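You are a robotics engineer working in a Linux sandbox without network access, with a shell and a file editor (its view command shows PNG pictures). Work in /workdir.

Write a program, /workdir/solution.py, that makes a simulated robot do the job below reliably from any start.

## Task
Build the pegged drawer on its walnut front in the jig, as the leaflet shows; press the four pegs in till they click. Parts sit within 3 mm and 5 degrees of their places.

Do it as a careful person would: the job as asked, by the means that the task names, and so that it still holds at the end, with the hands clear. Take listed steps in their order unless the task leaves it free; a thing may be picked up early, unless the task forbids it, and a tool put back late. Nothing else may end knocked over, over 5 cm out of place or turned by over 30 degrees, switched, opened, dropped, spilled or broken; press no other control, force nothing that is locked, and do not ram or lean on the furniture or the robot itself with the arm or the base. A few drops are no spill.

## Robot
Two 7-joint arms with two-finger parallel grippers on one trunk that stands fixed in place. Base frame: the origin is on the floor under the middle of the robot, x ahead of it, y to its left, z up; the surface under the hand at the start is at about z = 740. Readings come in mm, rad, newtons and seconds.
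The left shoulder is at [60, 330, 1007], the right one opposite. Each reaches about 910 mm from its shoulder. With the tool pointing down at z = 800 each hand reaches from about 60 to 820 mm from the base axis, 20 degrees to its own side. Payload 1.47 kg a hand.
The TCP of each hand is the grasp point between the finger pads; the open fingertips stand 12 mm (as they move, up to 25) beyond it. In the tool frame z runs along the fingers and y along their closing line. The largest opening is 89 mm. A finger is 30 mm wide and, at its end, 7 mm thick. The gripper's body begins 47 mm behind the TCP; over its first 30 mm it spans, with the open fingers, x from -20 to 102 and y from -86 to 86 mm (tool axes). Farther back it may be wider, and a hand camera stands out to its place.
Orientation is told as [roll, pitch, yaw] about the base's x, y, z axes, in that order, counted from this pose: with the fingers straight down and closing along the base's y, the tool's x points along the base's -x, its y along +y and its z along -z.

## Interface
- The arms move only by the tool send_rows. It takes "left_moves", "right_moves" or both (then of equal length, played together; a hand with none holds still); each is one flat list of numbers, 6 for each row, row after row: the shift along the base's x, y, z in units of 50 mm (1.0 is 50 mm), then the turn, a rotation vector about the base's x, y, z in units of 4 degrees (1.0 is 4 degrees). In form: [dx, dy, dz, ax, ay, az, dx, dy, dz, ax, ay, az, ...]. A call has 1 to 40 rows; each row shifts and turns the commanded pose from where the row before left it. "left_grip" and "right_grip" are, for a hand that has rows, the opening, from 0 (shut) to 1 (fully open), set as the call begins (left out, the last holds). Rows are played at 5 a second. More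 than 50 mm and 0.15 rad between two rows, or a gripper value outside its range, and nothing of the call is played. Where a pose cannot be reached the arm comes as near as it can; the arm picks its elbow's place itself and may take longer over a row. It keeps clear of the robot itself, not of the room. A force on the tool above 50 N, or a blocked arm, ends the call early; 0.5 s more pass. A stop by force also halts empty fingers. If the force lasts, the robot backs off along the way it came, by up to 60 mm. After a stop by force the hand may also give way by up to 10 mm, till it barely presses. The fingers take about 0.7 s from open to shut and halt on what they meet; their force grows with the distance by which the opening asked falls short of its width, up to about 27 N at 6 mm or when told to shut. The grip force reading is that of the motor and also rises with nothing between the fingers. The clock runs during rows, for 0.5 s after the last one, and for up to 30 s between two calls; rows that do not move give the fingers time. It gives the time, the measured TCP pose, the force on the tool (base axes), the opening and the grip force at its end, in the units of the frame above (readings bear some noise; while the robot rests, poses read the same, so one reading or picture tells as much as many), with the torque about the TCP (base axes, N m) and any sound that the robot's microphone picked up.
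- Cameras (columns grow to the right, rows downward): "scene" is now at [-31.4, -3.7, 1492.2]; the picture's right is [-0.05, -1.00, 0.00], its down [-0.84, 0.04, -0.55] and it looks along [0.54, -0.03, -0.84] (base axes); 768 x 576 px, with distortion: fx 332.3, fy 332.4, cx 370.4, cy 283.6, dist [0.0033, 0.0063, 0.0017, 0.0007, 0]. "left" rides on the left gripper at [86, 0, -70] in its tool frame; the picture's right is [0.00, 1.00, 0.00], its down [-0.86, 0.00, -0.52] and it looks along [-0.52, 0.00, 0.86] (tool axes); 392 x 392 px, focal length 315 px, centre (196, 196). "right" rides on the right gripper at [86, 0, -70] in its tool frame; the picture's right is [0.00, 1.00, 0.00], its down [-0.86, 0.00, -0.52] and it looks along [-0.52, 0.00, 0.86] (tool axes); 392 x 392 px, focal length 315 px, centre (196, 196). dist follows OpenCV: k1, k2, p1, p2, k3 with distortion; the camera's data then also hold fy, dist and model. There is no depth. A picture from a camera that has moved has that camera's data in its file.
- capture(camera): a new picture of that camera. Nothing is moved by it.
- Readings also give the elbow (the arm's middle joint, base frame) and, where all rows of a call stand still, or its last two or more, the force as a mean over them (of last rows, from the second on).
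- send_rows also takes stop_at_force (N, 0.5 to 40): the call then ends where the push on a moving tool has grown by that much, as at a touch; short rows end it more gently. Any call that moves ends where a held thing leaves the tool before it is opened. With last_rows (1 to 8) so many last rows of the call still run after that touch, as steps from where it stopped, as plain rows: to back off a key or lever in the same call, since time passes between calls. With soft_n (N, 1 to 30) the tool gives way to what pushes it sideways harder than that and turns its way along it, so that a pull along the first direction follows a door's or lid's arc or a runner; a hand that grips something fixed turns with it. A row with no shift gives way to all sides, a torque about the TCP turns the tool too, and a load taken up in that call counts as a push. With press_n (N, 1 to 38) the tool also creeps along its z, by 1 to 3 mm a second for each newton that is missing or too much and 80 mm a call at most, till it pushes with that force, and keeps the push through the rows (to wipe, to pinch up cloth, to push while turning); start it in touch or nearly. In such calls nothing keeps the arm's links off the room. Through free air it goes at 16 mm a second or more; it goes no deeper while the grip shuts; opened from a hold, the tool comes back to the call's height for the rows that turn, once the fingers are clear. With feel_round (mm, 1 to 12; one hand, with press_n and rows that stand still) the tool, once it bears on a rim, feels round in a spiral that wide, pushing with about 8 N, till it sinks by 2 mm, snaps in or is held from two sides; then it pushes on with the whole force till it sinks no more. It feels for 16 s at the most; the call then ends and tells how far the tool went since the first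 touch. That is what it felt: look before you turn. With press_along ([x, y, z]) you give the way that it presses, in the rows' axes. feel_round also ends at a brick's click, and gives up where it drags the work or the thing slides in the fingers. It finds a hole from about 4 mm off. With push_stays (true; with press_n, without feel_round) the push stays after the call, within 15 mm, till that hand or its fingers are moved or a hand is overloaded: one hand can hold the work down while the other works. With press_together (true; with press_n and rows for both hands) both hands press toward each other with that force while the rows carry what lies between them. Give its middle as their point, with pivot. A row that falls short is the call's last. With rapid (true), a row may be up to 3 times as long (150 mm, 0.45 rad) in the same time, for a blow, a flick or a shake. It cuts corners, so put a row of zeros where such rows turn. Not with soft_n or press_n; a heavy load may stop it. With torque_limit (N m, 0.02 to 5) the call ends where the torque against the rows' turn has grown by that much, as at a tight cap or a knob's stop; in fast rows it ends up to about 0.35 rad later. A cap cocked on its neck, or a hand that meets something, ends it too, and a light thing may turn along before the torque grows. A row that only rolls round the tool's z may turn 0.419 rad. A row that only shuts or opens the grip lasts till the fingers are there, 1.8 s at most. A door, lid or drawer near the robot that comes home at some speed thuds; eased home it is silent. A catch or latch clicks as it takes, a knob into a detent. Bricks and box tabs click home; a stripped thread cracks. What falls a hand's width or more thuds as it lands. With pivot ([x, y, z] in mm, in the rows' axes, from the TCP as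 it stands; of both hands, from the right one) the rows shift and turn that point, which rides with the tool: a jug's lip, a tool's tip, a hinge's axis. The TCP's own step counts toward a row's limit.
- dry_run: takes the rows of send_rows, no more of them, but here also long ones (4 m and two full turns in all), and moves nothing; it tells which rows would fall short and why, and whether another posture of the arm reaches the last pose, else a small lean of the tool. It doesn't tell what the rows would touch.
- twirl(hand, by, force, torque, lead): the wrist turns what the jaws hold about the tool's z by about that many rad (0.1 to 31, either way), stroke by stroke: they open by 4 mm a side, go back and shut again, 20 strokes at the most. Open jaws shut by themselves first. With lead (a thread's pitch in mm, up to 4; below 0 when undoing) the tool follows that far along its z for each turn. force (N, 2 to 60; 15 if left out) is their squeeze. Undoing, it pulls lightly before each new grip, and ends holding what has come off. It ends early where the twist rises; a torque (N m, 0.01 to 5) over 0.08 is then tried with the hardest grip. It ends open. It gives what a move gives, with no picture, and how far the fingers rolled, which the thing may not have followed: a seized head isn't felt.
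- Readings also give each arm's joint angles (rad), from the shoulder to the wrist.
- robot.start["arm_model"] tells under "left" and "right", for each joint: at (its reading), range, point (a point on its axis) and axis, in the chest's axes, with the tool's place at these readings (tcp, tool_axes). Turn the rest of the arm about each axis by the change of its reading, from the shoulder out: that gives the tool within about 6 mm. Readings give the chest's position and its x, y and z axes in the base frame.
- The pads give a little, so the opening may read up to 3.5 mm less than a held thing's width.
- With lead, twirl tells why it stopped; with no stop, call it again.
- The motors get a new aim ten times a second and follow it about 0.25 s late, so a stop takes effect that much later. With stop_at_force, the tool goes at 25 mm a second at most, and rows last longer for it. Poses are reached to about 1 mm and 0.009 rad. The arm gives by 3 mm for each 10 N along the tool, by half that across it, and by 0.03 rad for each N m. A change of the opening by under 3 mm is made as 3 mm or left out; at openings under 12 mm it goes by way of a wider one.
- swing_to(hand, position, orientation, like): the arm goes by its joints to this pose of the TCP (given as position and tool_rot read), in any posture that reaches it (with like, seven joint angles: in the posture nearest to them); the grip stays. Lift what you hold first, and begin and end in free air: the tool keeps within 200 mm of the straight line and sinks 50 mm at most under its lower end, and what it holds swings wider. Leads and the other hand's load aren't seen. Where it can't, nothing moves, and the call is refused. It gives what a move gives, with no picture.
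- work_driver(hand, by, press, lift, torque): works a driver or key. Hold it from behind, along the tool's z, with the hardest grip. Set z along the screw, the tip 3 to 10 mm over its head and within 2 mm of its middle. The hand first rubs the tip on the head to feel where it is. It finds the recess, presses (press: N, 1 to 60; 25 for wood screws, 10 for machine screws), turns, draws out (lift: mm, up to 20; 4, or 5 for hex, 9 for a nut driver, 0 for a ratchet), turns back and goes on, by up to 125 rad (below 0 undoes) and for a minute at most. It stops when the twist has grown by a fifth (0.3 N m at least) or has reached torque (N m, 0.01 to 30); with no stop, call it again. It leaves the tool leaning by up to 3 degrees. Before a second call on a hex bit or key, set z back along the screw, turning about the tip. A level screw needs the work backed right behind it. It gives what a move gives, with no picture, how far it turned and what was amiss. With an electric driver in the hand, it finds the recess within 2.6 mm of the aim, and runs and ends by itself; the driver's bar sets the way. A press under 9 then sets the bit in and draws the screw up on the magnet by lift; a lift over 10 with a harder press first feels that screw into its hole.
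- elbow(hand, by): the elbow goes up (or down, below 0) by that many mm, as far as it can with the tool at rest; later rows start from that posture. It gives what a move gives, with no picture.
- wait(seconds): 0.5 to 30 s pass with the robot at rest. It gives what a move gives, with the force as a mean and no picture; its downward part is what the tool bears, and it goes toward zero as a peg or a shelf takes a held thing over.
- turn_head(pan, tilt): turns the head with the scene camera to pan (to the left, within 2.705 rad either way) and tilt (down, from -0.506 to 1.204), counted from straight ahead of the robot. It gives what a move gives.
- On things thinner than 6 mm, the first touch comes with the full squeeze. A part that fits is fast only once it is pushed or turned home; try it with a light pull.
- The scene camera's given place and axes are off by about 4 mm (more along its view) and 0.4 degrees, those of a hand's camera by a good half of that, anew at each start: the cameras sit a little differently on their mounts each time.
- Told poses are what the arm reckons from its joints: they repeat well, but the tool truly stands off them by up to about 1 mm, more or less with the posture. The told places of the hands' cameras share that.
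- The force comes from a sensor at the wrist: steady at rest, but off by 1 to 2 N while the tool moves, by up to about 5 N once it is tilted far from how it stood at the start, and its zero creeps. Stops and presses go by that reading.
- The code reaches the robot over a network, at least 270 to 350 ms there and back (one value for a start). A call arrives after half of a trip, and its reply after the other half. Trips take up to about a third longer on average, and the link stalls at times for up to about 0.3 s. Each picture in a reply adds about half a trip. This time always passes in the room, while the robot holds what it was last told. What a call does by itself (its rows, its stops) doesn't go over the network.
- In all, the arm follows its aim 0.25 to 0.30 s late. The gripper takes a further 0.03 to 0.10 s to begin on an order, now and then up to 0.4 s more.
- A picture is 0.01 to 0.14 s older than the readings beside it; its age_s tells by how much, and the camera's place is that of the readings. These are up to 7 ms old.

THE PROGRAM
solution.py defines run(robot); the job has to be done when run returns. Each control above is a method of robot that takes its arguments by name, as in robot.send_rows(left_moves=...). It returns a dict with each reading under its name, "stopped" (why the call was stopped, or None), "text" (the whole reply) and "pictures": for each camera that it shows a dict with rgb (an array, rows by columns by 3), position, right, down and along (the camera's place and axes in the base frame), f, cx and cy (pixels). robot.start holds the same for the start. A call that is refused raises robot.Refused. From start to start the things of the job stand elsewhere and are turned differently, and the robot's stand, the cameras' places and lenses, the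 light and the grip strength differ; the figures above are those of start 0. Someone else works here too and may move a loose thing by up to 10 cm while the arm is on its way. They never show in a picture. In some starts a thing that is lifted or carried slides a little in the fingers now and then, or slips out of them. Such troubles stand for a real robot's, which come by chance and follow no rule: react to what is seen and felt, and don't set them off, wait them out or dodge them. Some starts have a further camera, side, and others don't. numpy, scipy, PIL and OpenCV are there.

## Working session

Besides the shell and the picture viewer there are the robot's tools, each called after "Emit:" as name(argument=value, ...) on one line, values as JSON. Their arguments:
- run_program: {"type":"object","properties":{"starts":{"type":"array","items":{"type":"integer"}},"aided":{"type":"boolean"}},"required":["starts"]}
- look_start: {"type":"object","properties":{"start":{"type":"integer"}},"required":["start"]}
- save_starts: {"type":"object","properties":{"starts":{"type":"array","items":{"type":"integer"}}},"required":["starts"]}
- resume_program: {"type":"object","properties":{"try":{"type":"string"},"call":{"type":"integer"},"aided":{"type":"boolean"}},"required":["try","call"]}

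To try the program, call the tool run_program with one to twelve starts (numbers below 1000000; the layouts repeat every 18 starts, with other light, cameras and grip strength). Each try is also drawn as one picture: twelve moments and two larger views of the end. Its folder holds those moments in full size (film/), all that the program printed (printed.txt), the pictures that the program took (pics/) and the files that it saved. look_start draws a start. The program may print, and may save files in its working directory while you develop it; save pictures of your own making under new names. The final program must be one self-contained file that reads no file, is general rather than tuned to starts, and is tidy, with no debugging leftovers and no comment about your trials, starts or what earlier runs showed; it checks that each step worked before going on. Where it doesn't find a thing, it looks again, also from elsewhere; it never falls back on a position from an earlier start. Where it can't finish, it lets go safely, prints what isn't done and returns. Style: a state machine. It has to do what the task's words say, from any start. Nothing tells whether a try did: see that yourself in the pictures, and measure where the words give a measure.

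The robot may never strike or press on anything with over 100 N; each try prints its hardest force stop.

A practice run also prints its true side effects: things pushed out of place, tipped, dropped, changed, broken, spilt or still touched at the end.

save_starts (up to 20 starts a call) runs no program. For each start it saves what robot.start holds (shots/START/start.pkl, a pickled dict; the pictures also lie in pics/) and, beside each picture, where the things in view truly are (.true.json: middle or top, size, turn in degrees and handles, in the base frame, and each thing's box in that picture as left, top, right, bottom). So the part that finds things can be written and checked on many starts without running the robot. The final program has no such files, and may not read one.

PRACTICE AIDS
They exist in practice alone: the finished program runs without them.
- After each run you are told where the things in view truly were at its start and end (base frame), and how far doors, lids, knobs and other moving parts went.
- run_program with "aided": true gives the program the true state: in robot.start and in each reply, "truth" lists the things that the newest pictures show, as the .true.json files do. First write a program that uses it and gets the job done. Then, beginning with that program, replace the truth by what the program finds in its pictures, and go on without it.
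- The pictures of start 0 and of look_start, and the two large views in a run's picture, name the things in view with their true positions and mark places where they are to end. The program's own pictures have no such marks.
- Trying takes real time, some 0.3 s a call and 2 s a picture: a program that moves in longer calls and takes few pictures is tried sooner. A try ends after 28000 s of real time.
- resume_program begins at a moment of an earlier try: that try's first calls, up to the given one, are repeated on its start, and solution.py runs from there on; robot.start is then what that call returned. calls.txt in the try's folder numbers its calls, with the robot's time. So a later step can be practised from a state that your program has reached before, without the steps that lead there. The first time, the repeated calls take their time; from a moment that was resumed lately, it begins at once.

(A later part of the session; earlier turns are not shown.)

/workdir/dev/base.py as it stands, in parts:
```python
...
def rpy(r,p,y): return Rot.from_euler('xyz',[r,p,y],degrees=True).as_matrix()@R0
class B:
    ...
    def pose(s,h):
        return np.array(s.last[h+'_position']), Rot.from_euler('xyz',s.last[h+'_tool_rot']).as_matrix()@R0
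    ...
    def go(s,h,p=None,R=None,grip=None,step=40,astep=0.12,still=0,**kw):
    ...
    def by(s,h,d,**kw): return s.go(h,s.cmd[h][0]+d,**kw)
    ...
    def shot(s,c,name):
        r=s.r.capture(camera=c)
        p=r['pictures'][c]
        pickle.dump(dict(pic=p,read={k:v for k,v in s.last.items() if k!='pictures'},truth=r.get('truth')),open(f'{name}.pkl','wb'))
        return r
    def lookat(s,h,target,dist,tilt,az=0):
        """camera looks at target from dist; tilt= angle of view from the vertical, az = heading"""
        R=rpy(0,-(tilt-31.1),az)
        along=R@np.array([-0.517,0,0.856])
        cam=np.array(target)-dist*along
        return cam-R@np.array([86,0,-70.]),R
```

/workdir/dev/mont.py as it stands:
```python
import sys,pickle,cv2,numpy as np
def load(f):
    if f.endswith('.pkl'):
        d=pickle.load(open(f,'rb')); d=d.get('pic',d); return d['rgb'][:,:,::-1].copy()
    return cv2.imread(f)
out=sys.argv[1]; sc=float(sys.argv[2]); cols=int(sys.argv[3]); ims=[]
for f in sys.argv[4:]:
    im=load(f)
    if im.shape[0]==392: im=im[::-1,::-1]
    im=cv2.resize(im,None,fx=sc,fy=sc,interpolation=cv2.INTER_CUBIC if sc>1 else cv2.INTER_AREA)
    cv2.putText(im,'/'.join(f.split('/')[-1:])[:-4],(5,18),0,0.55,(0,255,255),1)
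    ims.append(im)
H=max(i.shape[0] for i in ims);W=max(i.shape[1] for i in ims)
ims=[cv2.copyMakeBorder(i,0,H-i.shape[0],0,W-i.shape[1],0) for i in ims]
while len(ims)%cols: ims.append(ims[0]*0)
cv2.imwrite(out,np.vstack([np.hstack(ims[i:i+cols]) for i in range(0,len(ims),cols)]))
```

```bash
cd /workdir; R=runs/005_start3; head -36 $R/printed.txt | cut -c1-170;  python3 dev/mont.py tmp/a.png 1.3 3 $R/peg_{grip,up,side}.pkl $R/back_{top,grip,up}.pkl
```

```text
 l cmd [ 330.  334. 1000.] err [-0.6 -0.2 -0.6] [2 0 2] F [0.2, -0.1, 0.0] M [0.03, 0.03, 0.01] w 88.8 0.0 t 1.3  
wait l cmd [ 330.  334. 1000.] err [-0.2 -0.2 -0.2] [0 2 2] F [0.4, 0.0, 0.0] M [0.01, 0.05, 0.0] w 88.8 0.1 t 2.7  
wait l cmd [ 330.  334. 1000.] err [-0.2 -0.2 -0.2] [0 2 2] F [0.4, -0.1, 0.0] M [0.03, 0.05, 0.01] w 88.8 0.0 t 5.7  
 l cmd [330. 334. 830.] err [-0.2  0.  -0.2] [ 0 -3  2] F [0.2, 0.1, -0.1] M [-0.01, 0.0, 0.0] w 26.8 0.2 t 7.5  
wait l cmd [330. 334. 830.] err [-0.4  0.2 -0.4] [ 0 -5  2] F [0.1, 0.0, 0.0] M [0.01, 0.01, 0.01] w 26.8 0.0 t 8.9  
wait l cmd [330. 334. 830.] err [-0.4  0.2 -0.4] [ 0 -5  2] F [0.2, -0.1, 0.0] M [0.02, 0.01, 0.01] w 26.8 0.0 t 11.7  
 l cmd [330.3 334.  830. ] err [-0.7  0.2 -0.4] [ 0 -5  2] F [0.1, -0.1, 0.0] M [0.03, 0.02, 0.0] w 26.8 0.1 t 12.9  
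 l cmd [330.6 334.  830. ] err [ 0.  -0.1 -0.3] [ 0 -5  2] F [0.1, -0.1, -0.1] M [0.02, 0.0, 0.01] w 26.8 0.1 t 14.0  
 l cmd [330.9 334.  830. ] err [-0.3 -0.1 -0.3] [ 0 -5  2] F [0.1, 0.0, 0.0] M [0.01, 0.0, 0.01] w 26.8 0.1 t 15.0  
 l cmd [331.2 334.  830. ] err [-0.6 -0.1 -0.3] [ 0 -5  2] F [0.1, 0.0, -0.1] M [0.01, 0.01, 0.01] w 26.8 0.0 t 16.1  
 l cmd [330.9 334.  830. ] err [-0.3 -0.1 -0.3] [ 0 -5  2] F [0.1, 0.0, -0.1] M [0.0, 0.0, 0.01] w 26.8 0.0 t 17.2  
 l cmd [330.6 334.  830. ] err [ 0.  -0.1 -0.3] [ 0 -5  2] F [0.1, 0.0, -0.2] M [0.0, 0.0, 0.0] w 26.8 0.0 t 18.4  
 l cmd [330.3 334.  830. ] err [ 0.3 -0.1 -0.3] [ 0 -5  2] F [0.1, -0.1, -0.1] M [0.01, 0.01, 0.01] w 26.8 0.1 t 19.5  
 l cmd [330. 334. 830.] err [-0.4  0.2 -0.3] [ 0 -5  2] F [0.0, -0.1, -0.2] M [0.02, 0.01, 0.0] w 26.8 0.0 t 20.6  
 l cmd [330.  334.3 830. ] err [-0.4 -0.2 -0.3] [ 0 -5  2] F [0.0, -0.1, -0.2] M [0.02, 0.0, 0.0] w 26.8 0.1 t 21.7  
 l cmd [330.  334.6 830. ] err [-0.4 -0.5 -0.3] [ 0 -5  2] F [0.0, -0.1, -0.2] M [0.02, 0.0, 0.01] w 26.8 0.1 t 22.8  
 l cmd [330.  334.9 830. ] err [-0.2  0.3 -0.4] [ 0 -5  2] F [-0.1, -0.1, 0.0] M [0.02, -0.02, 0.0] w 26.8 0.1 t 23.8  
 l cmd [330.  335.2 830. ] err [-0.3 -0.1 -0.4] [ 0 -5  2] F [-0.1, -0.1, 0.1] M [0.02, -0.02, 0.01] w 26.8 0.0 t 24.9  
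 l cmd [330.  334.9 830. ] err [-0.3  0.2 -0.4] [ 0 -5  2] F [-0.1, -0.1, 0.1] M [0.01, -0.02, 0.01] w 26.8 0.1 t 26.1  
 l cmd [330.  334.6 830. ] err [-0.3  0.5 -0.4] [ 0 -5  2] F [-0.1, -0.1, 0.0] M [0.01, -0.02, 0.0] w 26.8 0.1 t 27.2  
 l cmd [330.  334.3 830. ] err [-0.3 -0.2 -0.3] [ 0 -5  2] F [0.1, 0.2, -0.1] M [-0.03, 0.02, 0.0] w 26.8 0.1 t 28.3  
 l cmd [330. 334. 830.] err [-0.4  0.1 -0.3] [ 0 -5  2] F [0.1, 0.0, -0.1] M [-0.01, 0.01, 0.01] w 26.8 0.0 t 29.6  
 l cmd [330. 334. 830.] err [-0.4  0.1 -0.3] [ 0 -5  2] F [0.1, 0.0, -0.1] M [0.0, 0.01, 0.01] w 26.8 0.1 t 30.7  
 l cmd [330. 334. 830.] err [-0.4  0.1 -0.3] [ 0 -5  2] F [0.1, 0.1, -0.2] M [-0.02, 0.02, 0.0] w 26.8 0.1 t 31.7  
 l cmd [330. 334. 830.] err [-0.4  0.1 -0.3] [ 0 -5  2] F [0.1, 0.1, -0.1] M [-0.01, 0.02, 0.01] w 26.8 0.0 t 32.9  
 l cmd [330. 334. 783.] err [-0.3  0.2  5.7] [2 0 2] F [0.1, -0.1, 0.3] M [0.03, -0.02, 0.01] w 26.8 0.1 t 36.2 stopped in row 5 (left hand): the force on the tool change
 l cmd [329.7 334.2 788.7] err [0.  0.  0.2] [-2 -2  0] F [0.0, -0.2, 0.3] M [-0.01, 0.01, 0.01] w 12.8 28.3 t 38.4  
 l cmd [330. 334. 830.] err [0.2 0.  0.7] [-2 -2  0] F [0.2, -0.1, 0.1] M [0.0, 0.01, 0.01] w 12.8 27.6 t 40.8  
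 l cmd [ 330.  334. 1000.] err [0.4 0.2 0.8] [-2 -2  0] F [-0.1, 0.1, 0.0] M [-0.02, -0.03, 0.03] w 12.8 27.7 t 43.3  
 l cmd [ 330.   60. 1000.] err [1.  0.6 0.6] [ 0  4 -4] F [0.0, 0.2, -0.1] M [-0.01, -0.01, 0.01] w 12.8 28.8 t 46.2  
 r cmd [ 330. -250. 1050.] err [-0.6  0.3 -0.6] [ 5  2 -3] F [0.0, -0.3, 0.1] M [0.05, -0.02, 0.0] w 88.8 0.1 t 48.3  
 r cmd [ 330.    21.5 1029.8] err [-0.4 -0.1 -1.8] [ 4 -6  9] F [-0.9, -6.0, -4.3] M [0.22, -0.28, 0.22] w 89.2 0.2 t 52.4  
 r cmd [ 330. -250. 1050.] err [-0.1  0.9  0. ] [ 2 -2 -4] F [-0.2, -0.5, 0.2] M [0.07, -0.02, 0.0] w 88.8 0.1 t 56.8  
 l cmd [ 330.  334. 1000.] err [0.2 0.4 0. ] [-4 -3 -2] F [-0.2, -0.1, -0.2] M [0.01, -0.03, 0.01] w 12.8 27.8 t 59.5  
 l cmd [330. 334. 815.] err [0.  0.  0.4] [-5 -4 -5] F [-0.1, 0.1, -0.2] M [-0.02, -0.01, 0.0] w 12.8 28.0 t 61.8  
 l cmd [330. 334. 780.] err [0.1 0.2 9. ] [-3 -4 -4] F [-0.1, 0.3, 0.5] M [-0.02, -0.01, 0.0] w 12.8 27.9 t 65.8 stopped in row 16 (left hand): the force on the tool chan
```

View /workdir/tmp/a.png

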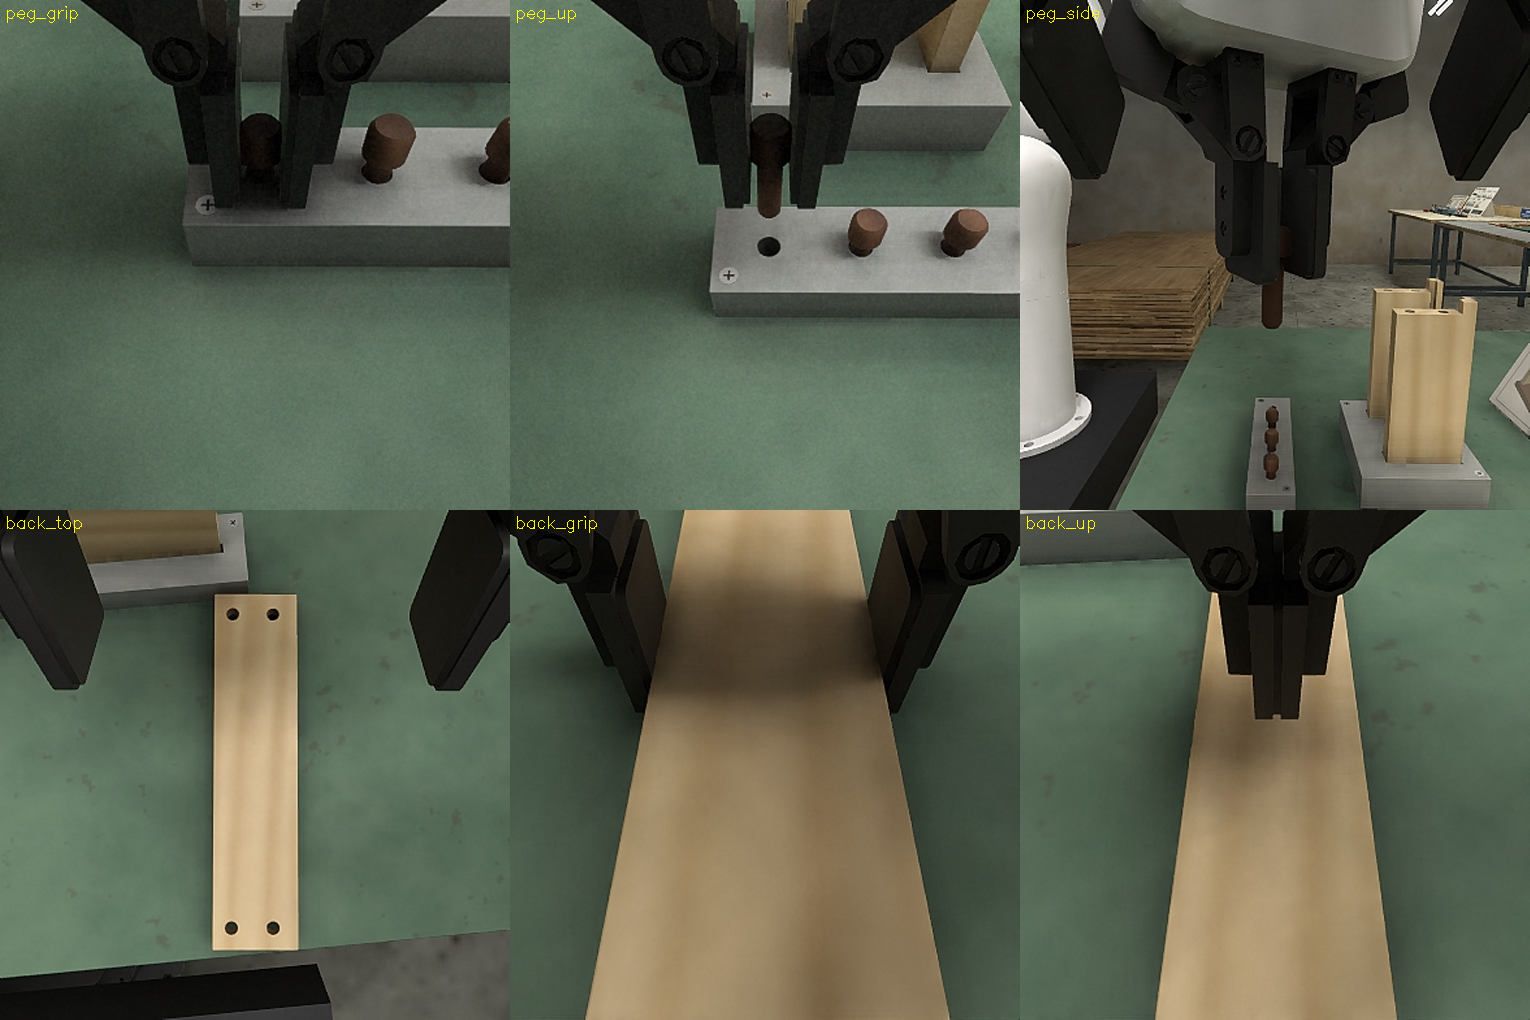

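```bash
cd /workdir; cat dev/base.py > solution.py; cat >> solution.py <<'EOF'
def run(robot):
    b=B(robot)
    D=rpy(0,0,0)
    b.go('right',[330,-425,1000],rpy(0,0,-5))
    b.go('right',[330,-425,790],grip=0.8)
    b.go('right',[330,-425,750],step=3,stop_at_force=3)
    b.by('right',[0,0,4])
    b.go('right',grip=0,still=3); b.shot('right','back_grip')
    b.go('right',[330,-425,800],step=5,still=3); b.shot('right','back_up')
    b.go('right',[330,-425,1050])
    b.go('left',[400,400,1100],D)
    b.go('right',[400,-150,1020],rpy(85,0,0));
    b.go('left',*b.lookat('left',[400,-140,1020],320,75,-90)); b.shot('left','back_under'); b.shot('scene','sc')
    b.go('left',*b.lookat('left',[490,-140,1020],180,75,-90)); b.shot('left','back_under1')
    b.go('left',*b.lookat('left',[310,-140,1020],180,75,-90)); b.shot('left','back_under2')
    b.go('left',*b.lookat('left',[400,-140,1020],320,75,-90))
    b.go('right',[400,-150,1020],rpy(20,0,0)); b.shot('left','back_under3')
    b.go('right',[400,-150,1020],rpy(0,0,0)); b.shot('left','back_under4')
EOF
```

```text
(no output)
```

Emit:
run_program(starts=[3], aided=true)

```text
start 3: the program ran to its end; ended at 41 s after 23 calls; force stops 0; side effects: dr back is still touched; picture: runs/006_start3/film.png
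truly, at the start (base frame, mm): left maple side middle [465.0, 315.0, 832.0], turned -90.0 degrees; right maple side middle [465.0, 245.0, 831.0], turned -90.0 degrees; housed maple back middle [330.0, -425.0, 748.0], turned -5.0 degrees; sliding plywood bottom middle [478.0, -310.0, 835.0], turned -90.0 degrees; button peg middle [330.0, 334.0, 763.0], turned -90.0 degrees; button peg middle [330.0, 298.0, 763.0], turned -90.0 degrees; button peg middle [330.0, 262.0, 763.0], turned -90.0 degrees; button peg middle [330.0, 226.0, 763.0], turned -90.0 degrees; grooved drawer front middle [430.0, 0.0, 761.0], turned -90.0 degrees; leaflet middle [712.0, 189.0, 873.0], turned -87.0 degrees
truly, at the end (base frame, mm): left maple side middle [465.0, 315.0, 832.0], turned -90.0 degrees; right maple side middle [465.0, 245.0, 831.0], turned -90.0 degrees; housed maple back middle [399.0, -149.0, 1006.0], turned 0.0 degrees; sliding plywood bottom middle [478.0, -310.0, 835.0], turned -90.0 degrees; button peg middle [330.0, 334.0, 763.0], turned -90.0 degrees; button peg middle [330.0, 298.0, 763.0], turned -90.0 degrees; button peg middle [330.0, 262.0, 763.0], turned -90.0 degrees; button peg middle [330.0, 226.0, 763.0], turned -90.0 degrees; grooved drawer front middle [430.0, 0.0, 761.0], turned -90.0 degrees
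 r cmd [ 330. -425. 1000.] err [ 0.4  0.1 -0.1] [ 1 -2  4] F [0.3, -0.2, -0.1] M [0.04, 0.03, 0.0] w 88.8 0.0 t 2.7  
 r cmd [ 330. -425.  790.] err [ 0.3 -0.5 -0.1] [0 2 2] F [0.0, -0.2, -0.4] M [0.04, 0.01, 0.0] w 70.8 0.0 t 4.9  
 r cmd [ 330. -425.  750.] err [ 0.6 -0.1  8. ] [2 0 2] F [0.0, -0.2, 1.4] M [0.06, 0.04, 0.0] w 71.2 0.3 t 8.4 stopped in row 13 (right hand): the force on the tool changed by as much as was asked; the commanded pose now lies on the row's line, as far along as the tool got 
 r cmd [ 330.6 -425.1  762. ] err [-0.2  0.5  0.3] [-2 -2  0] F [-0.2, -0.8, -0.1] M [0.13, -0.03, 0.0] w 70.8 0.0 t 9.5  
 r cmd [ 330.6 -425.1  762. ] err [-0.2  0.3  0.3] [-2 -2 -2] F [0.3, -0.6, -0.4] M [0.09, 0.03, 0.0] w 57.6 27.8 t 11.3  
 r cmd [ 330. -425.  800.] err [-0.5  0.1  0.4] [-2 -2  0] F [-0.1, -0.3, -1.4] M [0.05, -0.01, 0.0] w 57.6 28.2 t 15.0  
 r cmd [ 330. -425. 1050.] err [-0.7  0.3  0.5] [-4 -2  0] F [0.4, -0.9, -1.2] M [0.14, 0.06, 0.0] w 57.6 28.2 t 17.8  
 l cmd [ 400.  400. 1100.] err [0.  0.1 0.2] [0 2 2] F [0.2, -0.3, -0.2] M [0.04, 0.01, 0.01] w 88.8 0.0 t 19.1  
 r cmd [ 400. -150. 1020.] err [0. 1. 0.] [ 0  0 -3] F [-2.3, -0.1, -4.0] M [0.49, -0.08, -0.34] w 57.6 27.8 t 22.6  
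 l cmd [ 400.    58.6 1111.9] err [-1.  10.8  0.5] [20 25 52] F [0.3, 0.0, 0.0] M [0.01, 0.03, -0.03] w 88.8 0.1 t 27.2  
 l cmd [ 490.   -76.6 1075.7] err [-79.3 128.9  30.6] [19 48 68] F [0.2, -0.2, -0.2] M [0.0, 0.02, -0.02] w 88.8 0.1 t 29.7  
 l cmd [ 310.   -76.6 1075.7] err [-78.9 128.7  30.4] [18 49 67] F [0.1, -0.2, -0.2] M [0.0, 0.01, 0.01] w 88.8 0.0 t 33.0  
 l cmd [ 400.    58.6 1111.9] err [-79.  130.2  30.5] [14 50 66] F [0.1, -0.2, -0.3] M [-0.01, 0.01, -0.01] w 88.8 0.0 t 35.4  
 r cmd [ 400. -150. 1020.] err [0.1 0.8 0.3] [-2 -2 -7] F [-0.3, 0.6, -2.2] M [0.0, -0.08, 0.01] w 57.6 27.4 t 38.3  
 r cmd [ 400. -150. 1020.] err [0.4 0.5 0.6] [-2  0 -5] F [-0.3, -0.8, -1.3] M [0.1, -0.07, 0.0] w 57.6 27.8 t 40.4
```

```bash
cd /workdir; R=runs/006_start3; python3 dev/mont.py tmp/a.png 1.3 3 $R/back_under*.pkl $R/back_up.pkl
```

```text
(no output)
```

View /workdir/tmp/a.png

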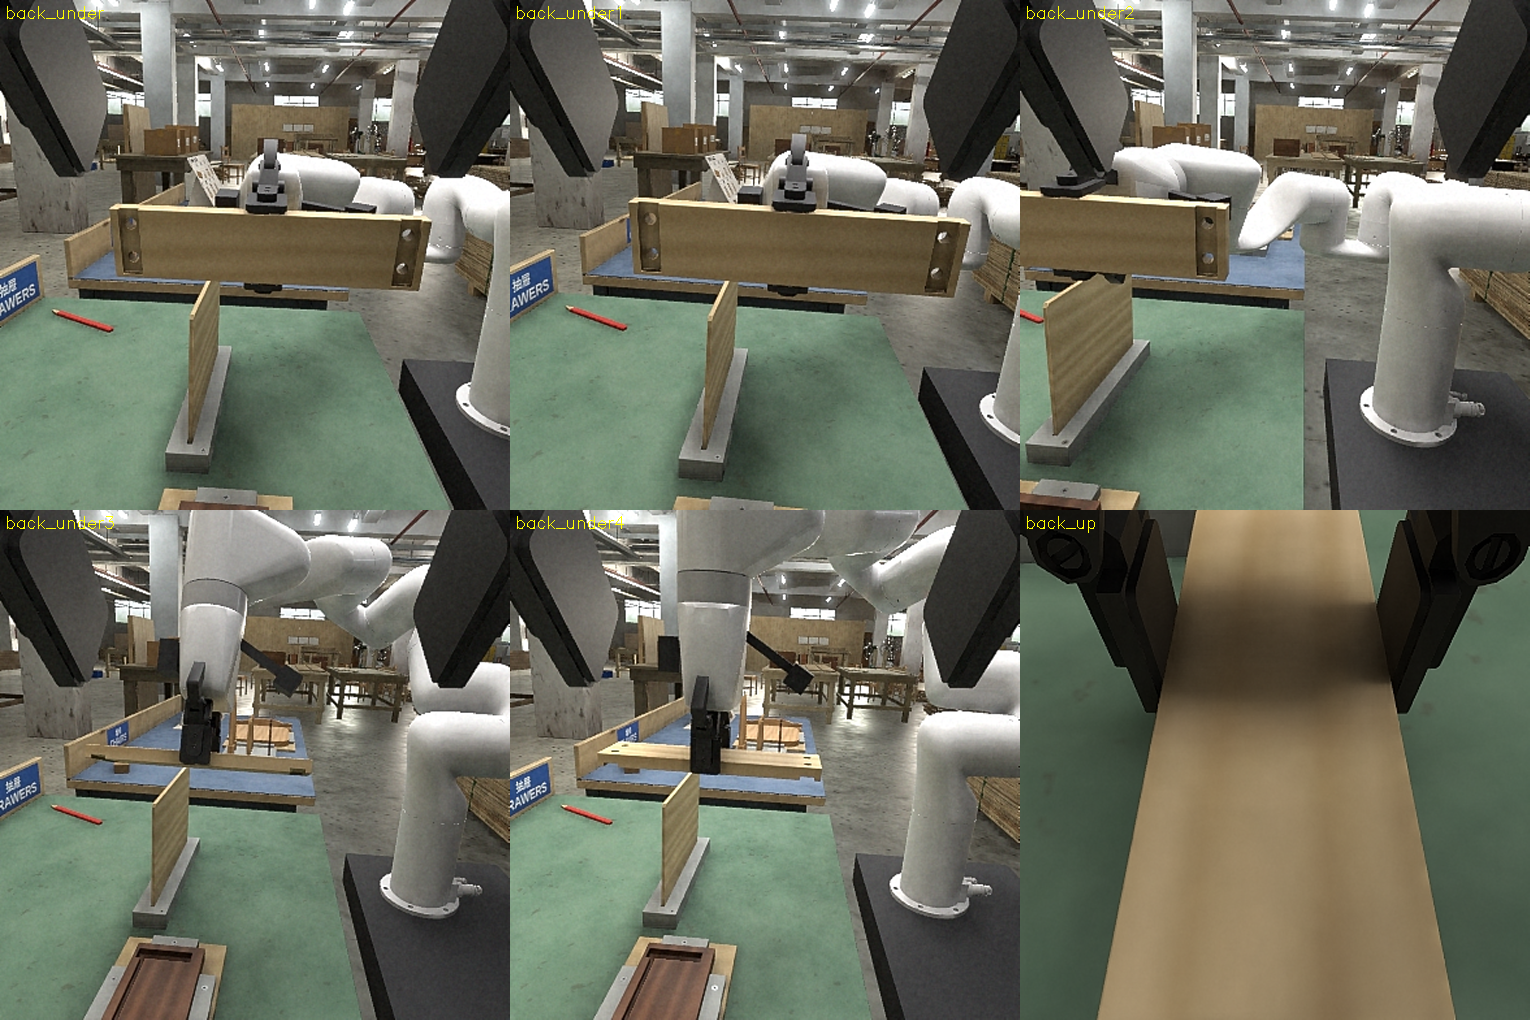

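```bash
cd /workdir; cat dev/base.py > solution.py; cat >> solution.py <<'EOF'
def run(robot):
    b=B(robot)
    D=rpy(0,0,0)
    b.go('right',[330,-400,1100],D)
    for i,(y,yt,off) in enumerate([(245,-107.5,[0,0]),(315,107.5,[1.5,1.5])]):
        b.go('left',[465,y,1000],D,grip=0.4)
        b.go('left',[465,y,897],D,step=15)
        b.go('left',grip=0,still=3); b.shot('left',f's{i}_grip')
        b.by('left',[0,0,45],step=5,still=2); b.shot('left',f's{i}_up')
        b.go('left',[435+off[0],yt+off[1],942],step=20,still=2); b.shot('left',f's{i}_over')
        b.go('left',[435+off[0],yt+off[1],925],step=5,still=2); b.shot('left',f's{i}_near')
        b.by('left',[0,0,-16],step=1,stop_at_force=4); b.shot('left',f's{i}_touch')
        r=b.go('left',still=3,press_n=10,feel_round=4); print(r['text'].split('\n')[0:1],[ (k,v) for k,v in r.items() if k not in robot.start and k!='truth']); b.shot('left',f's{i}_in')
        b.go('left',grip=0.4,still=3)
        b.by('left',[0,0,100],step=20);b.shot('left',f's{i}_done')
    b.go('left',[330,330,1050],D)
    b.go('right',[330,-425,1000],rpy(0,0,-5))
    b.go('right',[330,-425,790],grip=0.8)
    b.go('right',[330,-425,762],step=5)
    b.go('right',grip=0,still=3)
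    b.go('right',[330,-425,800],step=5,still=3)
    b.go('right',[300,-425,1000])
    b.go('right',[425,0,1000],rpy(0,0,-90))
    b.go('right',[425,0,955],rpy(0,0,-90),step=10,still=2); b.shot('right','b_over'); b.shot('scene','b_over_s')
EOF
```

```text
(no output)
```

Emit:
run_program(starts=[3], aided=true)

```text
start 3: the program ran to its end; ended at 108 s after 46 calls; force stops 0; side effects: dr back is still touched; picture: runs/007_start3/film.png
truly, at the start (base frame, mm): left maple side middle [465.0, 315.0, 832.0], turned -90.0 degrees; right maple side middle [465.0, 245.0, 831.0], turned -90.0 degrees; housed maple back middle [330.0, -425.0, 748.0], turned -5.0 degrees; sliding plywood bottom middle [478.0, -310.0, 835.0], turned -90.0 degrees; button peg middle [330.0, 334.0, 763.0], turned -90.0 degrees; button peg middle [330.0, 298.0, 763.0], turned -90.0 degrees; button peg middle [330.0, 262.0, 763.0], turned -90.0 degrees; button peg middle [330.0, 226.0, 763.0], turned -90.0 degrees; grooved drawer front middle [430.0, 0.0, 761.0], turned -90.0 degrees; leaflet middle [712.0, 189.0, 873.0], turned -87.0 degrees
truly, at the end (base frame, mm): left maple side middle [434.0, 107.0, 847.0], turned -90.0 degrees; right maple side middle [434.0, -108.0, 846.0], turned -90.0 degrees; housed maple back middle [426.0, 3.0, 939.0], turned -90.0 degrees; sliding plywood bottom middle [478.0, -310.0, 835.0], turned -90.0 degrees; button peg middle [330.0, 334.0, 763.0], turned -90.0 degrees; button peg middle [330.0, 298.0, 763.0], turned -90.0 degrees; button peg middle [330.0, 262.0, 763.0], turned -90.0 degrees; button peg middle [330.0, 226.0, 763.0], turned -90.0 degrees; grooved drawer front middle [430.0, 0.0, 761.0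], turned -90.0 degrees; leaflet middle [712.0, 189.0, 873.0], turned -87.0 degrees
2] M [-0.02, -0.02, 0.0] w 14.8 27.7 t 59.9  
 l cmd [436.5 109.  942. ] err [-2.   0.8 -6.7] [ 11   3 -35] F [-0.3, 0.2, -1.2] M [-0.03, -0.03, 0.0] w 14.8 27.6 t 63.9  
 l cmd [436.5 109.  925. ] err [-2.3  1.3 -6.2] [ 11   3 -35] F [-0.3, 0.0, -1.1] M [0.0, -0.04, 0.02] w 14.8 27.7 t 66.5  
 l cmd [436.5 109.  909. ] err [-2.5  1.2  8.9] [ 11   3 -35] F [0.1, 0.2, 0.1] M [0.0, 0.0, 0.02] w 14.8 27.8 t 68.8 stopped in row 5 (left hand): the force on the tool changed by as much as was asked; the commanded pose now lies on the row's line, as far along as the tool got 
 l cmd [434.  110.2 917.9] err [-1.1 -4.  -9.7] [ 5 -1 37] F [-0.3, -0.1, 0.0] M [-0.06, -0.06, 0.0] w 14.8 27.8 t 79.4 stopped in row 4 (left hand): it sank and bears again, or is held from two sides; the commanded pose is now the measured one 
['clock: 79.4'] [('left_mean force', [-0.72, 0.58, 6.39]), ('right_mean force', [-0.08, -0.23, -0.05]), ("left joints allow a turn about the tool's z of", [0.524, -5.585]), ('the left tool went since the first touch', [-1.2, -3.3, -9.5]), ('stopped in row 4 (left hand)', 'it sank and bears again, or is held from two sides; the commanded pose is now the measured one')]
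 l cmd [432.9 106.2 908.2] err [0. 0. 0.] [2 0 0] F [-0.2, 0.1, -0.2] M [-0.02, -0.03, 0.0] w 35.2 0.1 t 81.8  
 l cmd [ 432.9  106.2 1008.2] err [-0.4  0.2  0.2] [0 0 0] F [0.0, 0.4, -0.2] M [-0.06, 0.01, 0.01] w 35.2 0.0 t 83.7  
 l cmd [ 330.  330. 1050.] err [-0.2  0.   0.2] [ 0 -5  2] F [-0.2, 0.2, -0.4] M [-0.04, -0.03, 0.01] w 35.2 0.0 t 86.5  
 r cmd [ 330. -425. 1000.] err [ 0.4  0.1 -0.4] [ 2  0 -2] F [0.0, 0.0, 0.0] M [0.03, 0.01, 0.01] w 88.8 0.1 t 88.0  
 r cmd [ 330. -425.  790.] err [ 0.3  0.5 -0.5] [ 2  2 -4] F [-0.2, -0.4, 0.3] M [0.07, -0.04, 0.01] w 70.8 0.1 t 90.0  
 r cmd [ 330. -425.  762.] err [0.6 0.2 0.2] [ 0  0 -4] F [-0.2, -0.4, 0.0] M [0.07, -0.03, 0.01] w 70.8 0.1 t 92.1  
 r cmd [ 330. -425.  762.] err [0.5 0.4 0.3] [ 2 -4 -4] F [-0.1, -0.7, 0.8] M [0.01, -0.05, 0.01] w 57.6 27.7 t 94.2  
 r cmd [ 330. -425.  800.] err [0.5 0.7 0.6] [ 2 -2 -4] F [-0.3, -0.2, -1.4] M [0.04, -0.05, 0.0] w 57.6 27.4 t 97.2  
 r cmd [ 300. -425. 1000.] err [0.1 0.7 0. ] [ 0 -2 -2] F [0.3, -0.4, -1.0] M [0.05, 0.04, 0.0] w 57.6 28.3 t 99.4  
 r cmd [ 425.    0. 1000.] err [0.2 0.6 0.4] [ 2  2 -3] F [-0.5, -0.4, -1.2] M [0.06, -0.08, 0.01] w 57.6 28.3 t 103.7  
 r cmd [425.   0. 955.] err [ 0.6  0.8 -0.3] [ 2  2 -3] F [-0.2, -0.2, -1.2] M [0.03, -0.03, 0.01] w 57.6 27.4 t 106.8
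```

```bash
cd /workdir; R=runs/007_start3; head -16 $R/printed.txt | cut -c1-330;  python3 dev/mont.py tmp/a.png 1.3 3 $R/s0_{grip,near,touch,in,done}.pkl $R/b_over.pkl
```

```text
 r cmd [ 330. -400. 1100.] err [ 0.5  0.1 -0.2] [ 1  0 -1] F [0.2, -0.1, -0.1] M [0.04, 0.03, 0.0] w 88.8 0.0 t 2.7  
 l cmd [ 465.  245. 1000.] err [ 0.3  0.8 -0.1] [2 2 5] F [0.5, 0.1, 0.4] M [0.01, 0.03, -0.01] w 35.2 0.1 t 4.5  
 l cmd [465. 245. 897.] err [-0.3  0.7 -0.4] [0 0 3] F [0.1, -0.3, -0.2] M [0.04, 0.01, 0.01] w 35.2 0.0 t 6.8  
 l cmd [465. 245. 897.] err [-0.4  0.6 -0.3] [ 0 -2  3] F [-0.1, -0.3, 0.1] M [0.01, -0.01, 0.0] w 14.8 28.2 t 8.7  
 l cmd [465. 245. 942.] err [-0.2  0.3  0.1] [ 0 -2  3] F [0.1, -0.1, -1.1] M [0.01, 0.02, 0.0] w 14.8 28.1 t 12.3  
 l cmd [ 435.  -107.5  942. ] err [-0.4  0.  -0.7] [ 0 -2  3] F [0.0, 0.1, -1.0] M [0.0, 0.0, 0.01] w 14.8 28.1 t 17.7  
 l cmd [ 435.  -107.5  925. ] err [-0.7  0.   0. ] [ 0 -2  3] F [0.0, 0.1, -0.8] M [-0.02, 0.01, 0.02] w 14.8 27.8 t 20.3  
 l cmd [ 435.  -107.5  909. ] err [-0.8  0.1  2. ] [ 0 -2  3] F [0.0, 0.1, 0.4] M [0.05, 0.01, 0.0] w 14.8 27.9 t 25.3 stopped in row 16 (left hand): the force on the tool changed by as much as was asked; the commanded pose now lies on the row's line, as far along as the tool got 
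 l cmd [ 434.2 -107.4  911. ] err [-1.5  2.3 -1.2] [-12  -1 -40] F [0.2, -1.4, 7.6] M [-0.03, 0.19, 1.01] w 15.6 28.1 t 43.4  
['clock: 43.4'] [('left_mean force', [0.27, 1.11, 6.77]), ('right_mean force', [-0.04, -0.21, -0.08]), ("left joints allow a turn about the tool's z of", [0.524, -6.109]), ('the left tool went since the first touch', [-1.4, 2.6, -1.1])]
 l cmd [ 432.7 -105.1  909.8] err [0.1 0.3 0. ] [-2  1  0] F [0.0, -0.1, 0.0] M [0.02, 0.0, 0.02] w 35.6 0.1 t 46.3  
 l cmd [ 432.7 -105.1 1009.8] err [-1.5  1.1 -6.5] [ 14   0 -33] F [-0.2, 0.1, -0.3] M [0.0, -0.03, 0.01] w 35.6 0.0 t 48.2  
 l cmd [ 465.  315. 1000.] err [-2.8  0.6 -6.6] [  7   4 -37] F [-0.2, -0.2, -0.2] M [0.01, -0.03, 0.0] w 35.6 0.1 t 51.8  
 l cmd [465. 315. 897.] err [-1.7  1.2 -6.3] [ 11   4 -35] F [-0.2, 0.1, 0.0] M [-0.01, -0.03, 0.02] w 35.6 0.0 t 54.2  
 l cmd [465. 315. 897.] err [-1.8  0.9 -6.4] [  5   3 -26] F [-0.2, -1.6, -0.1] M [-0.17, 0.01, 0.32] w 15.2 27.9 t 56.2  
 l cmd [465. 315. 942.] err [-1.8  1.  -6.2] [ 11   3 -35] F [-0.2, 0.2, -1.2] M [-0.02, -0.02, 0.0] w 14.8 27.7 t 59.9  
```

View /workdir/tmp/a.png

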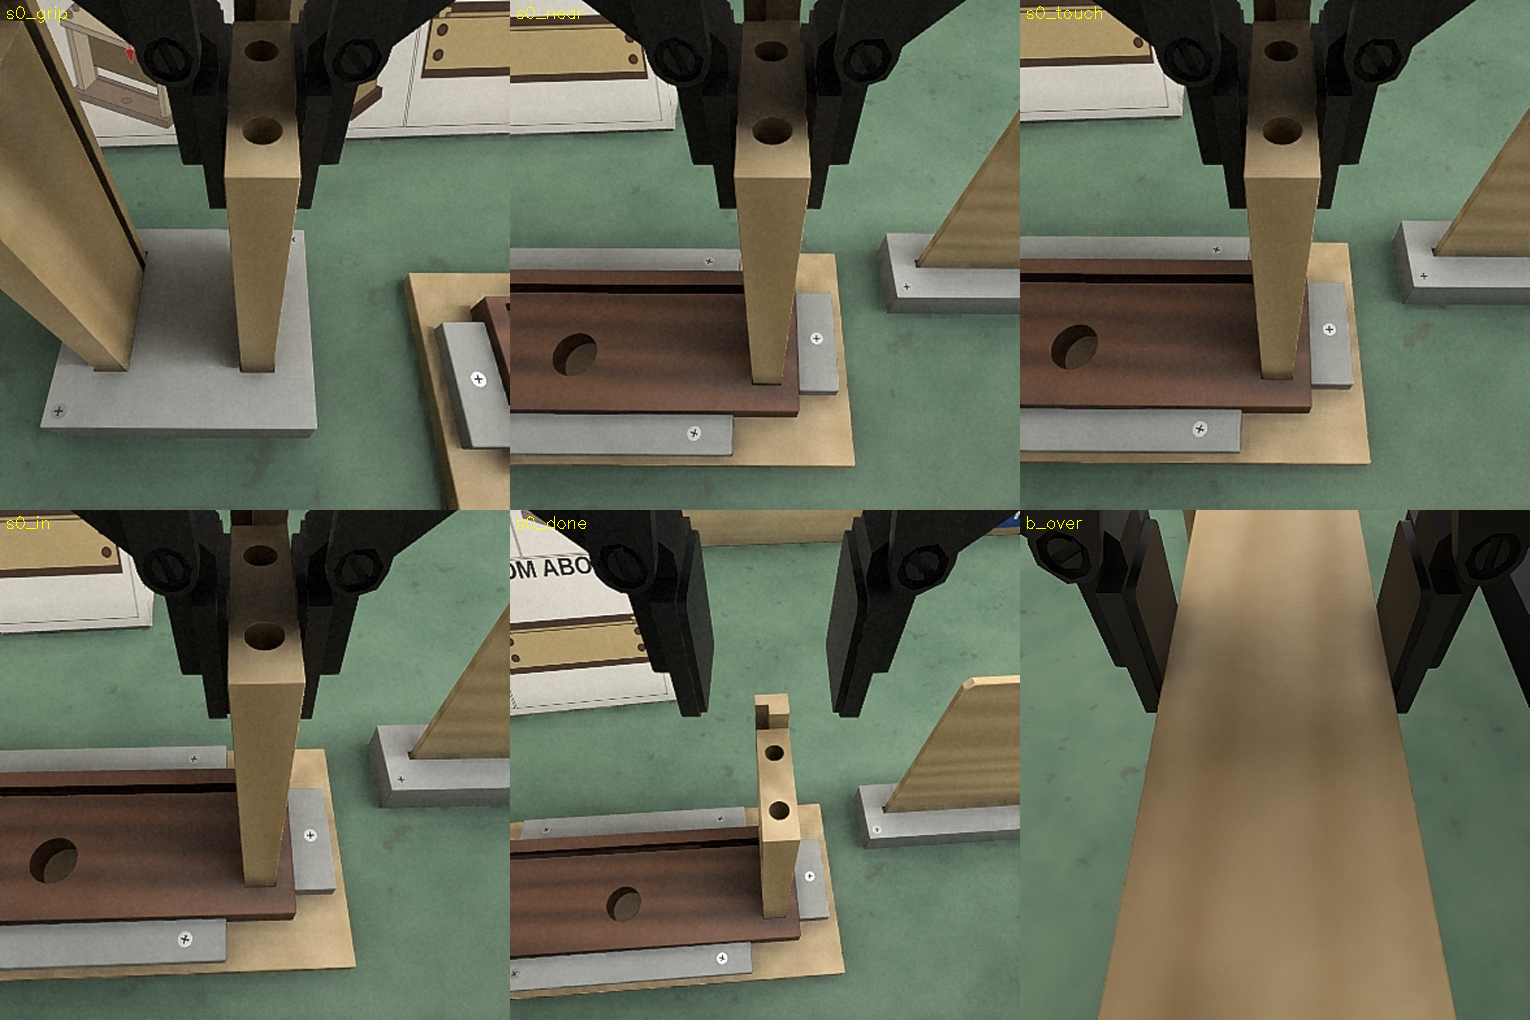

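```bash
cd /workdir; cat runs/007_start3/calls.txt | tr '\n' ';'; cat dev/base.py > solution.py; cat >> solution.py <<'EOF'
def run(robot):
    b=B(robot)
    D=rpy(0,0,0)
    r=robot.dry_run(left_moves=[0,0,0.1,0,0,0]); print({k:v for k,v in r.items() if k!='truth'})
    r=robot.dry_run(left_moves=[0,-10,0.1,0,0,0]); print({k:v for k,v in r.items() if k!='truth'})
    b.show=lambda *a:None
    for ax in (1,0):
      for o in (-3,-2,-1,0,1,2,3):
        p=np.array([435,-107.5,924]); p[ax]+=o
        b.go('left',p,D,still=1)
        q=b.pose('left'); foot=q[0]+q[1]@[0,0,150]
        r=b.by('left',[0,0,-10],step=1,stop_at_force=4)
        print(ax,o,np.round(foot,1),r['left_position'],r['left_wrist_force'],bool(r['stopped']))
        b.go('left',np.r_[b.cmd['left'][0][:2],924])
EOF
```

```text
1 2.7 s send_rows;2 4.5 s send_rows;3 6.8 s send_rows;4 8.7 s send_rows;5 9.1 s capture;6 12.3 s send_rows;7 12.7 s capture;8 17.7 s send_rows;9 18.1 s capture;10 20.3 s send_rows;11 20.7 s capture;12 25.3 s send_rows;13 25.6 s capture;14 43.4 s send_rows;15 43.8 s capture;16 46.3 s send_rows;17 48.2 s send_rows;18 48.6 s capture;19 51.8 s send_rows;20 54.2 s send_rows;21 56.2 s send_rows;22 56.6 s capture;23 59.9 s send_rows;24 60.2 s capture;25 63.9 s send_rows;26 64.2 s capture;27 66.5 s send_rows;28 66.8 s capture;29 68.8 s send_rows;30 69.1 s capture;31 79.4 s send_rows;32 79.7 s capture;33 81.8 s send_rows;34 83.7 s send_rows;35 84.0 s capture;36 86.5 s send_rows;37 88.0 s send_rows;38 90.0 s send_rows;39 92.1 s send_rows;40 94.2 s send_rows;41 97.2 s send_rows;42 99.4 s send_rows;43 103.7 s send_rows;44 106.8 s send_rows;45 107.1 s capture;46 107.5 s capture;
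```

Emit:
resume_program(try="runs/007_start3", call=11, aided=true)

```text
start 3: the program ran to its end; ended at 81 s after 44 calls; force stops 0; side effects: dr right is still touched; picture: runs/008_start3/film.png
truly, at the start (base frame, mm): left maple side middle [465.0, 315.0, 832.0], turned -90.0 degrees; right maple side middle [465.0, 245.0, 831.0], turned -90.0 degrees; housed maple back middle [330.0, -425.0, 748.0], turned -5.0 degrees; sliding plywood bottom middle [478.0, -310.0, 835.0], turned -90.0 degrees; button peg middle [330.0, 334.0, 763.0], turned -90.0 degrees; button peg middle [330.0, 298.0, 763.0], turned -90.0 degrees; button peg middle [330.0, 262.0, 763.0], turned -90.0 degrees; button peg middle [330.0, 226.0, 763.0], turned -90.0 degrees; grooved drawer front middle [430.0, 0.0, 761.0], turned -90.0 degrees; leaflet middle [712.0, 189.0, 873.0], turned -87.0 degrees
truly, at the end (base frame, mm): left maple side middle [465.0, 315.0, 832.0], turned -90.0 degrees; right maple side middle [437.0, -108.0, 847.0], turned -90.0 degrees; housed maple back middle [330.0, -425.0, 748.0], turned -5.0 degrees; sliding plywood bottom middle [478.0, -310.0, 835.0], turned -90.0 degrees; button peg middle [330.0, 298.0, 763.0], turned -90.0 degrees; button peg middle [330.0, 262.0, 763.0], turned -90.0 degrees; button peg middle [330.0, 226.0, 763.0], turned -90.0 degrees; grooved drawer front middle [430.0, 0.0, 761.0], turned -90.0 degrees; leaflet middle [712.0, 189.0, 873.0], turned -87.0 degrees
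{'stopped': None, 'text': 'every row is in reach', 'every row is in reach': '', 'pictures': {}}
{'stopped': None, 'text': 'left hand would fall short: row 1 (row 1: the arm is stretched; short by 342.0 mm and 0.0 rad; no clear posture reaches the last pose from here)', 'left hand would fall short': 'row 1 (row 1: the arm is stretched; short by 342.0 mm and 0.0 rad; no clear posture reaches the last pose from here)', 'pictures': {}}
1 -3 [ 434.9 -110.4  773.8] [435.0, -111.0, 920.2] [0.0, 0.0, 0.4] True
1 -2 [ 433.7 -108.8  773.9] [434.7, -108.6, 919.8] [0.0, 0.3, 0.1] True
1 -1 [ 435.1 -108.8  774.8] [434.7, -108.6, 924.8] [0.4, 0.2, -0.1] True
1 0 [ 435.3 -108.6  774.9] [434.9, -108.2, 924.8] [-0.1, 0.0, 0.4] True
1 1 [ 435.4 -107.7  774.4] [435.1, -107.0, 924.4] [-0.3, -0.8, 0.4] True
1 2 [ 435.2 -105.4  774.7] [435.1, -105.4, 924.6] [-0.1, -0.7, 0.0] True
1 3 [ 435.3 -105.5  774.6] [435.6, -104.2, 924.6] [-0.3, -1.3, -0.1] True
0 -3 [ 433.7 -105.5  774.8] [432.3, -107.1, 924.9] [0.7, 0.3, 0.7] True
0 -2 [ 433.  -106.8  774.7] [432.7, -107.3, 924.7] [1.7, 0.2, 0.4] True
0 -1 [ 433.1 -107.6  774.5] [434.0, -107.9, 924.5] [0.3, 0.3, 0.1] True
0 0 [ 433.7 -108.   774.5] [434.6, -107.5, 924.4] [0.0, 0.3, -0.4] True
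0 1 [ 434.3 -107.9  774.4] [435.8, -107.4, 924.5] [-0.5, 0.2, -0.5] True
0 2 [ 435.8 -107.1  774.7] [436.2, -107.9, 924.6] [-1.4, -0.1, -0.7] True
0 3 [ 437.1 -107.3  774.8] [438.8, -107.1, 925.1] [-1.1, 0.3, 0.0] True
```

```bash
cd /workdir; ls runs/008_start3/film; python3 - <<'EOF'
import cv2,glob,numpy as np
fs=sorted(glob.glob('runs/008_start3/film/*.png'))
print(cv2.imread(fs[0]).shape)
EOF
```

```text
00_0s.png
01_7s.png
02_18s.png
03_23s.png
04_30s.png
05_41s.png
06_47s.png
07_57s.png
08_63s.png
09_68s.png
10_79s.png
11_81s.png
(400, 640, 3)
```

View /workdir/runs/008_start3/film.png

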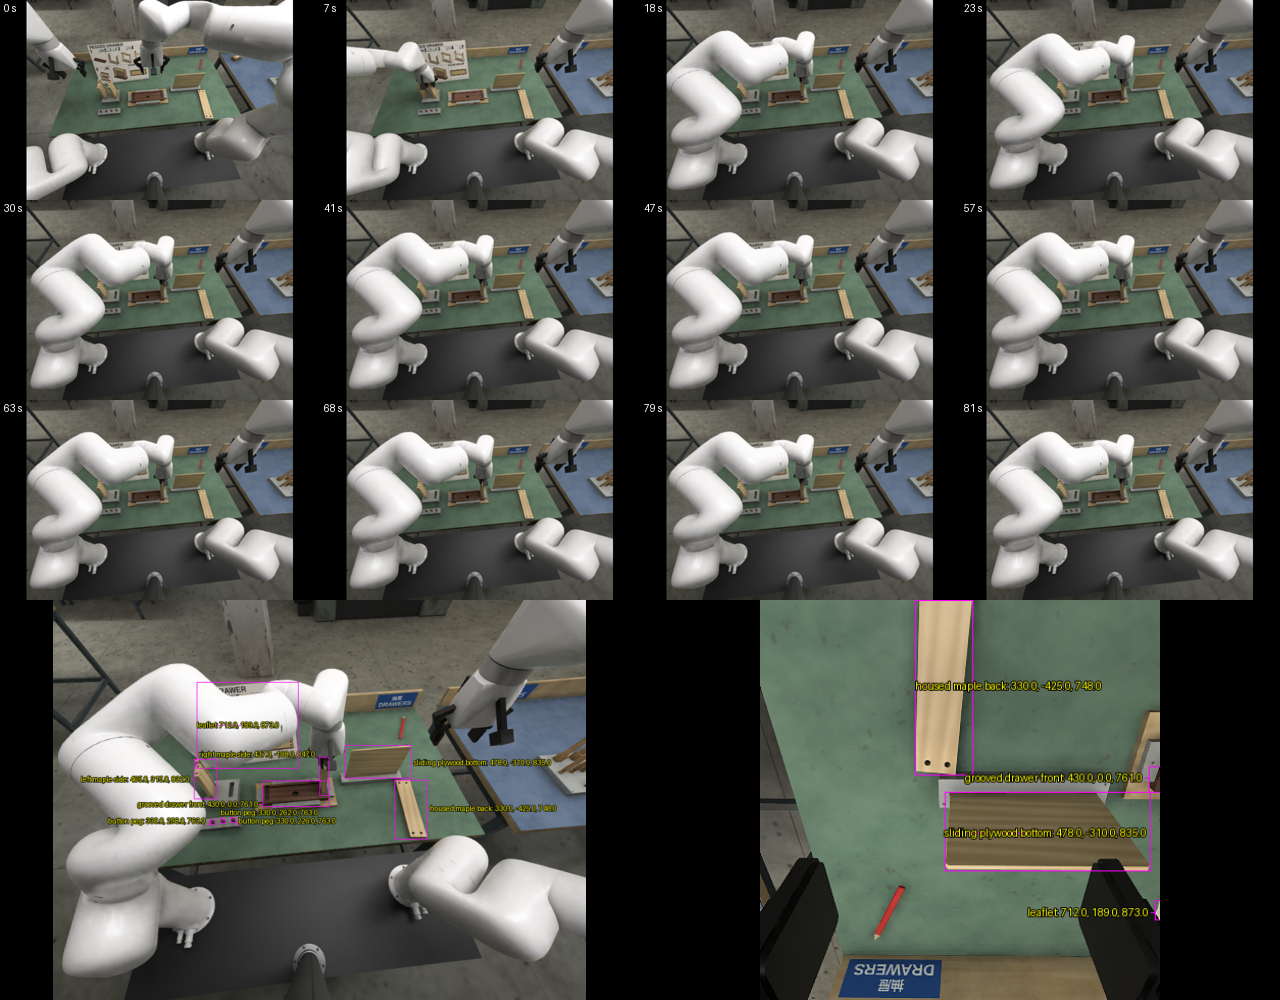

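```bash
cd /workdir; cat dev/base.py > solution.py; cat >> solution.py <<'EOF'
def tr(r): print('   ',[(t['name'].split()[0],t['centre'],t['yaw'],t['tilt']) for t in r['truth'] if t['centre'][2]>800])
def run(robot):
    b=B(robot)
    D=rpy(0,0,0)
    b.go('right',[425,-2.7,950],rpy(0,0,-90),still=2)
    b.by('right',[0,0,-15],step=1,stop_at_force=4); tr(b.shot('scene','x'))
    b.by('right',[1,0,0],still=2)
    r=b.go('right',still=3,press_n=10,feel_round=3); print([(k,v) for k,v in r.items() if k not in robot.start and k!='truth']);tr(b.shot('scene','x'))
    b.go('right',grip=0.8,still=3)
    b.by('right',[0,0,60],step=20); b.shot('right','back_on');tr(b.shot('scene','x'))
    b.go('right',[330,-400,1100],D)
    b.go('left',[420,107,1000],D); b.shot('left','holesL')
    b.go('left',[420,-107,1000],D); b.shot('left','holesR')
    b.go('left',[330,226,1000],D,grip=0.3)
    b.go('left',[330,226,820],D)
    b.go('left',[330,226,792],D,step=5)
    b.go('left',grip=0,still=3)
    b.by('left',[0,0,40],step=8); b.go('left',[330,226,1010]); 
    b.go('left',[415,107.5,1010]); b.go('left',[415,107.5,986],still=2);b.shot('left','peg_over')
    b.by('left',[0,0,-40],step=1.5,stop_at_force=3); b.shot('left','peg_touch')
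    r=b.go('left',still=3,press_n=10,feel_round=3); print([(k,v) for k,v in r.items() if k not in robot.start and k!='truth']);tr(b.shot('scene','x')); b.shot('left','peg_in')
    b.go('left',grip=0.3,still=3)
    b.by('left',[0,0,40],step=20); b.go('left',grip=0,still=3); b.shot('left','peg_let')
    r=b.by('left',[0,0,-45],step=2,stop_at_force=3)
    for i in range(14):
        r=b.by('left',[0,0,-1.5],still=2);print([(k,v) for k,v in r.items() if k not in robot.start and k!='truth' and 'joints' not in k and 'right' not in k])
        if r['left_wrist_force'][2]>38: break
    b.by('left',[0,0,40],step=20); tr(b.shot('left','peg_done'))
EOF
```

```text
(no output)
```

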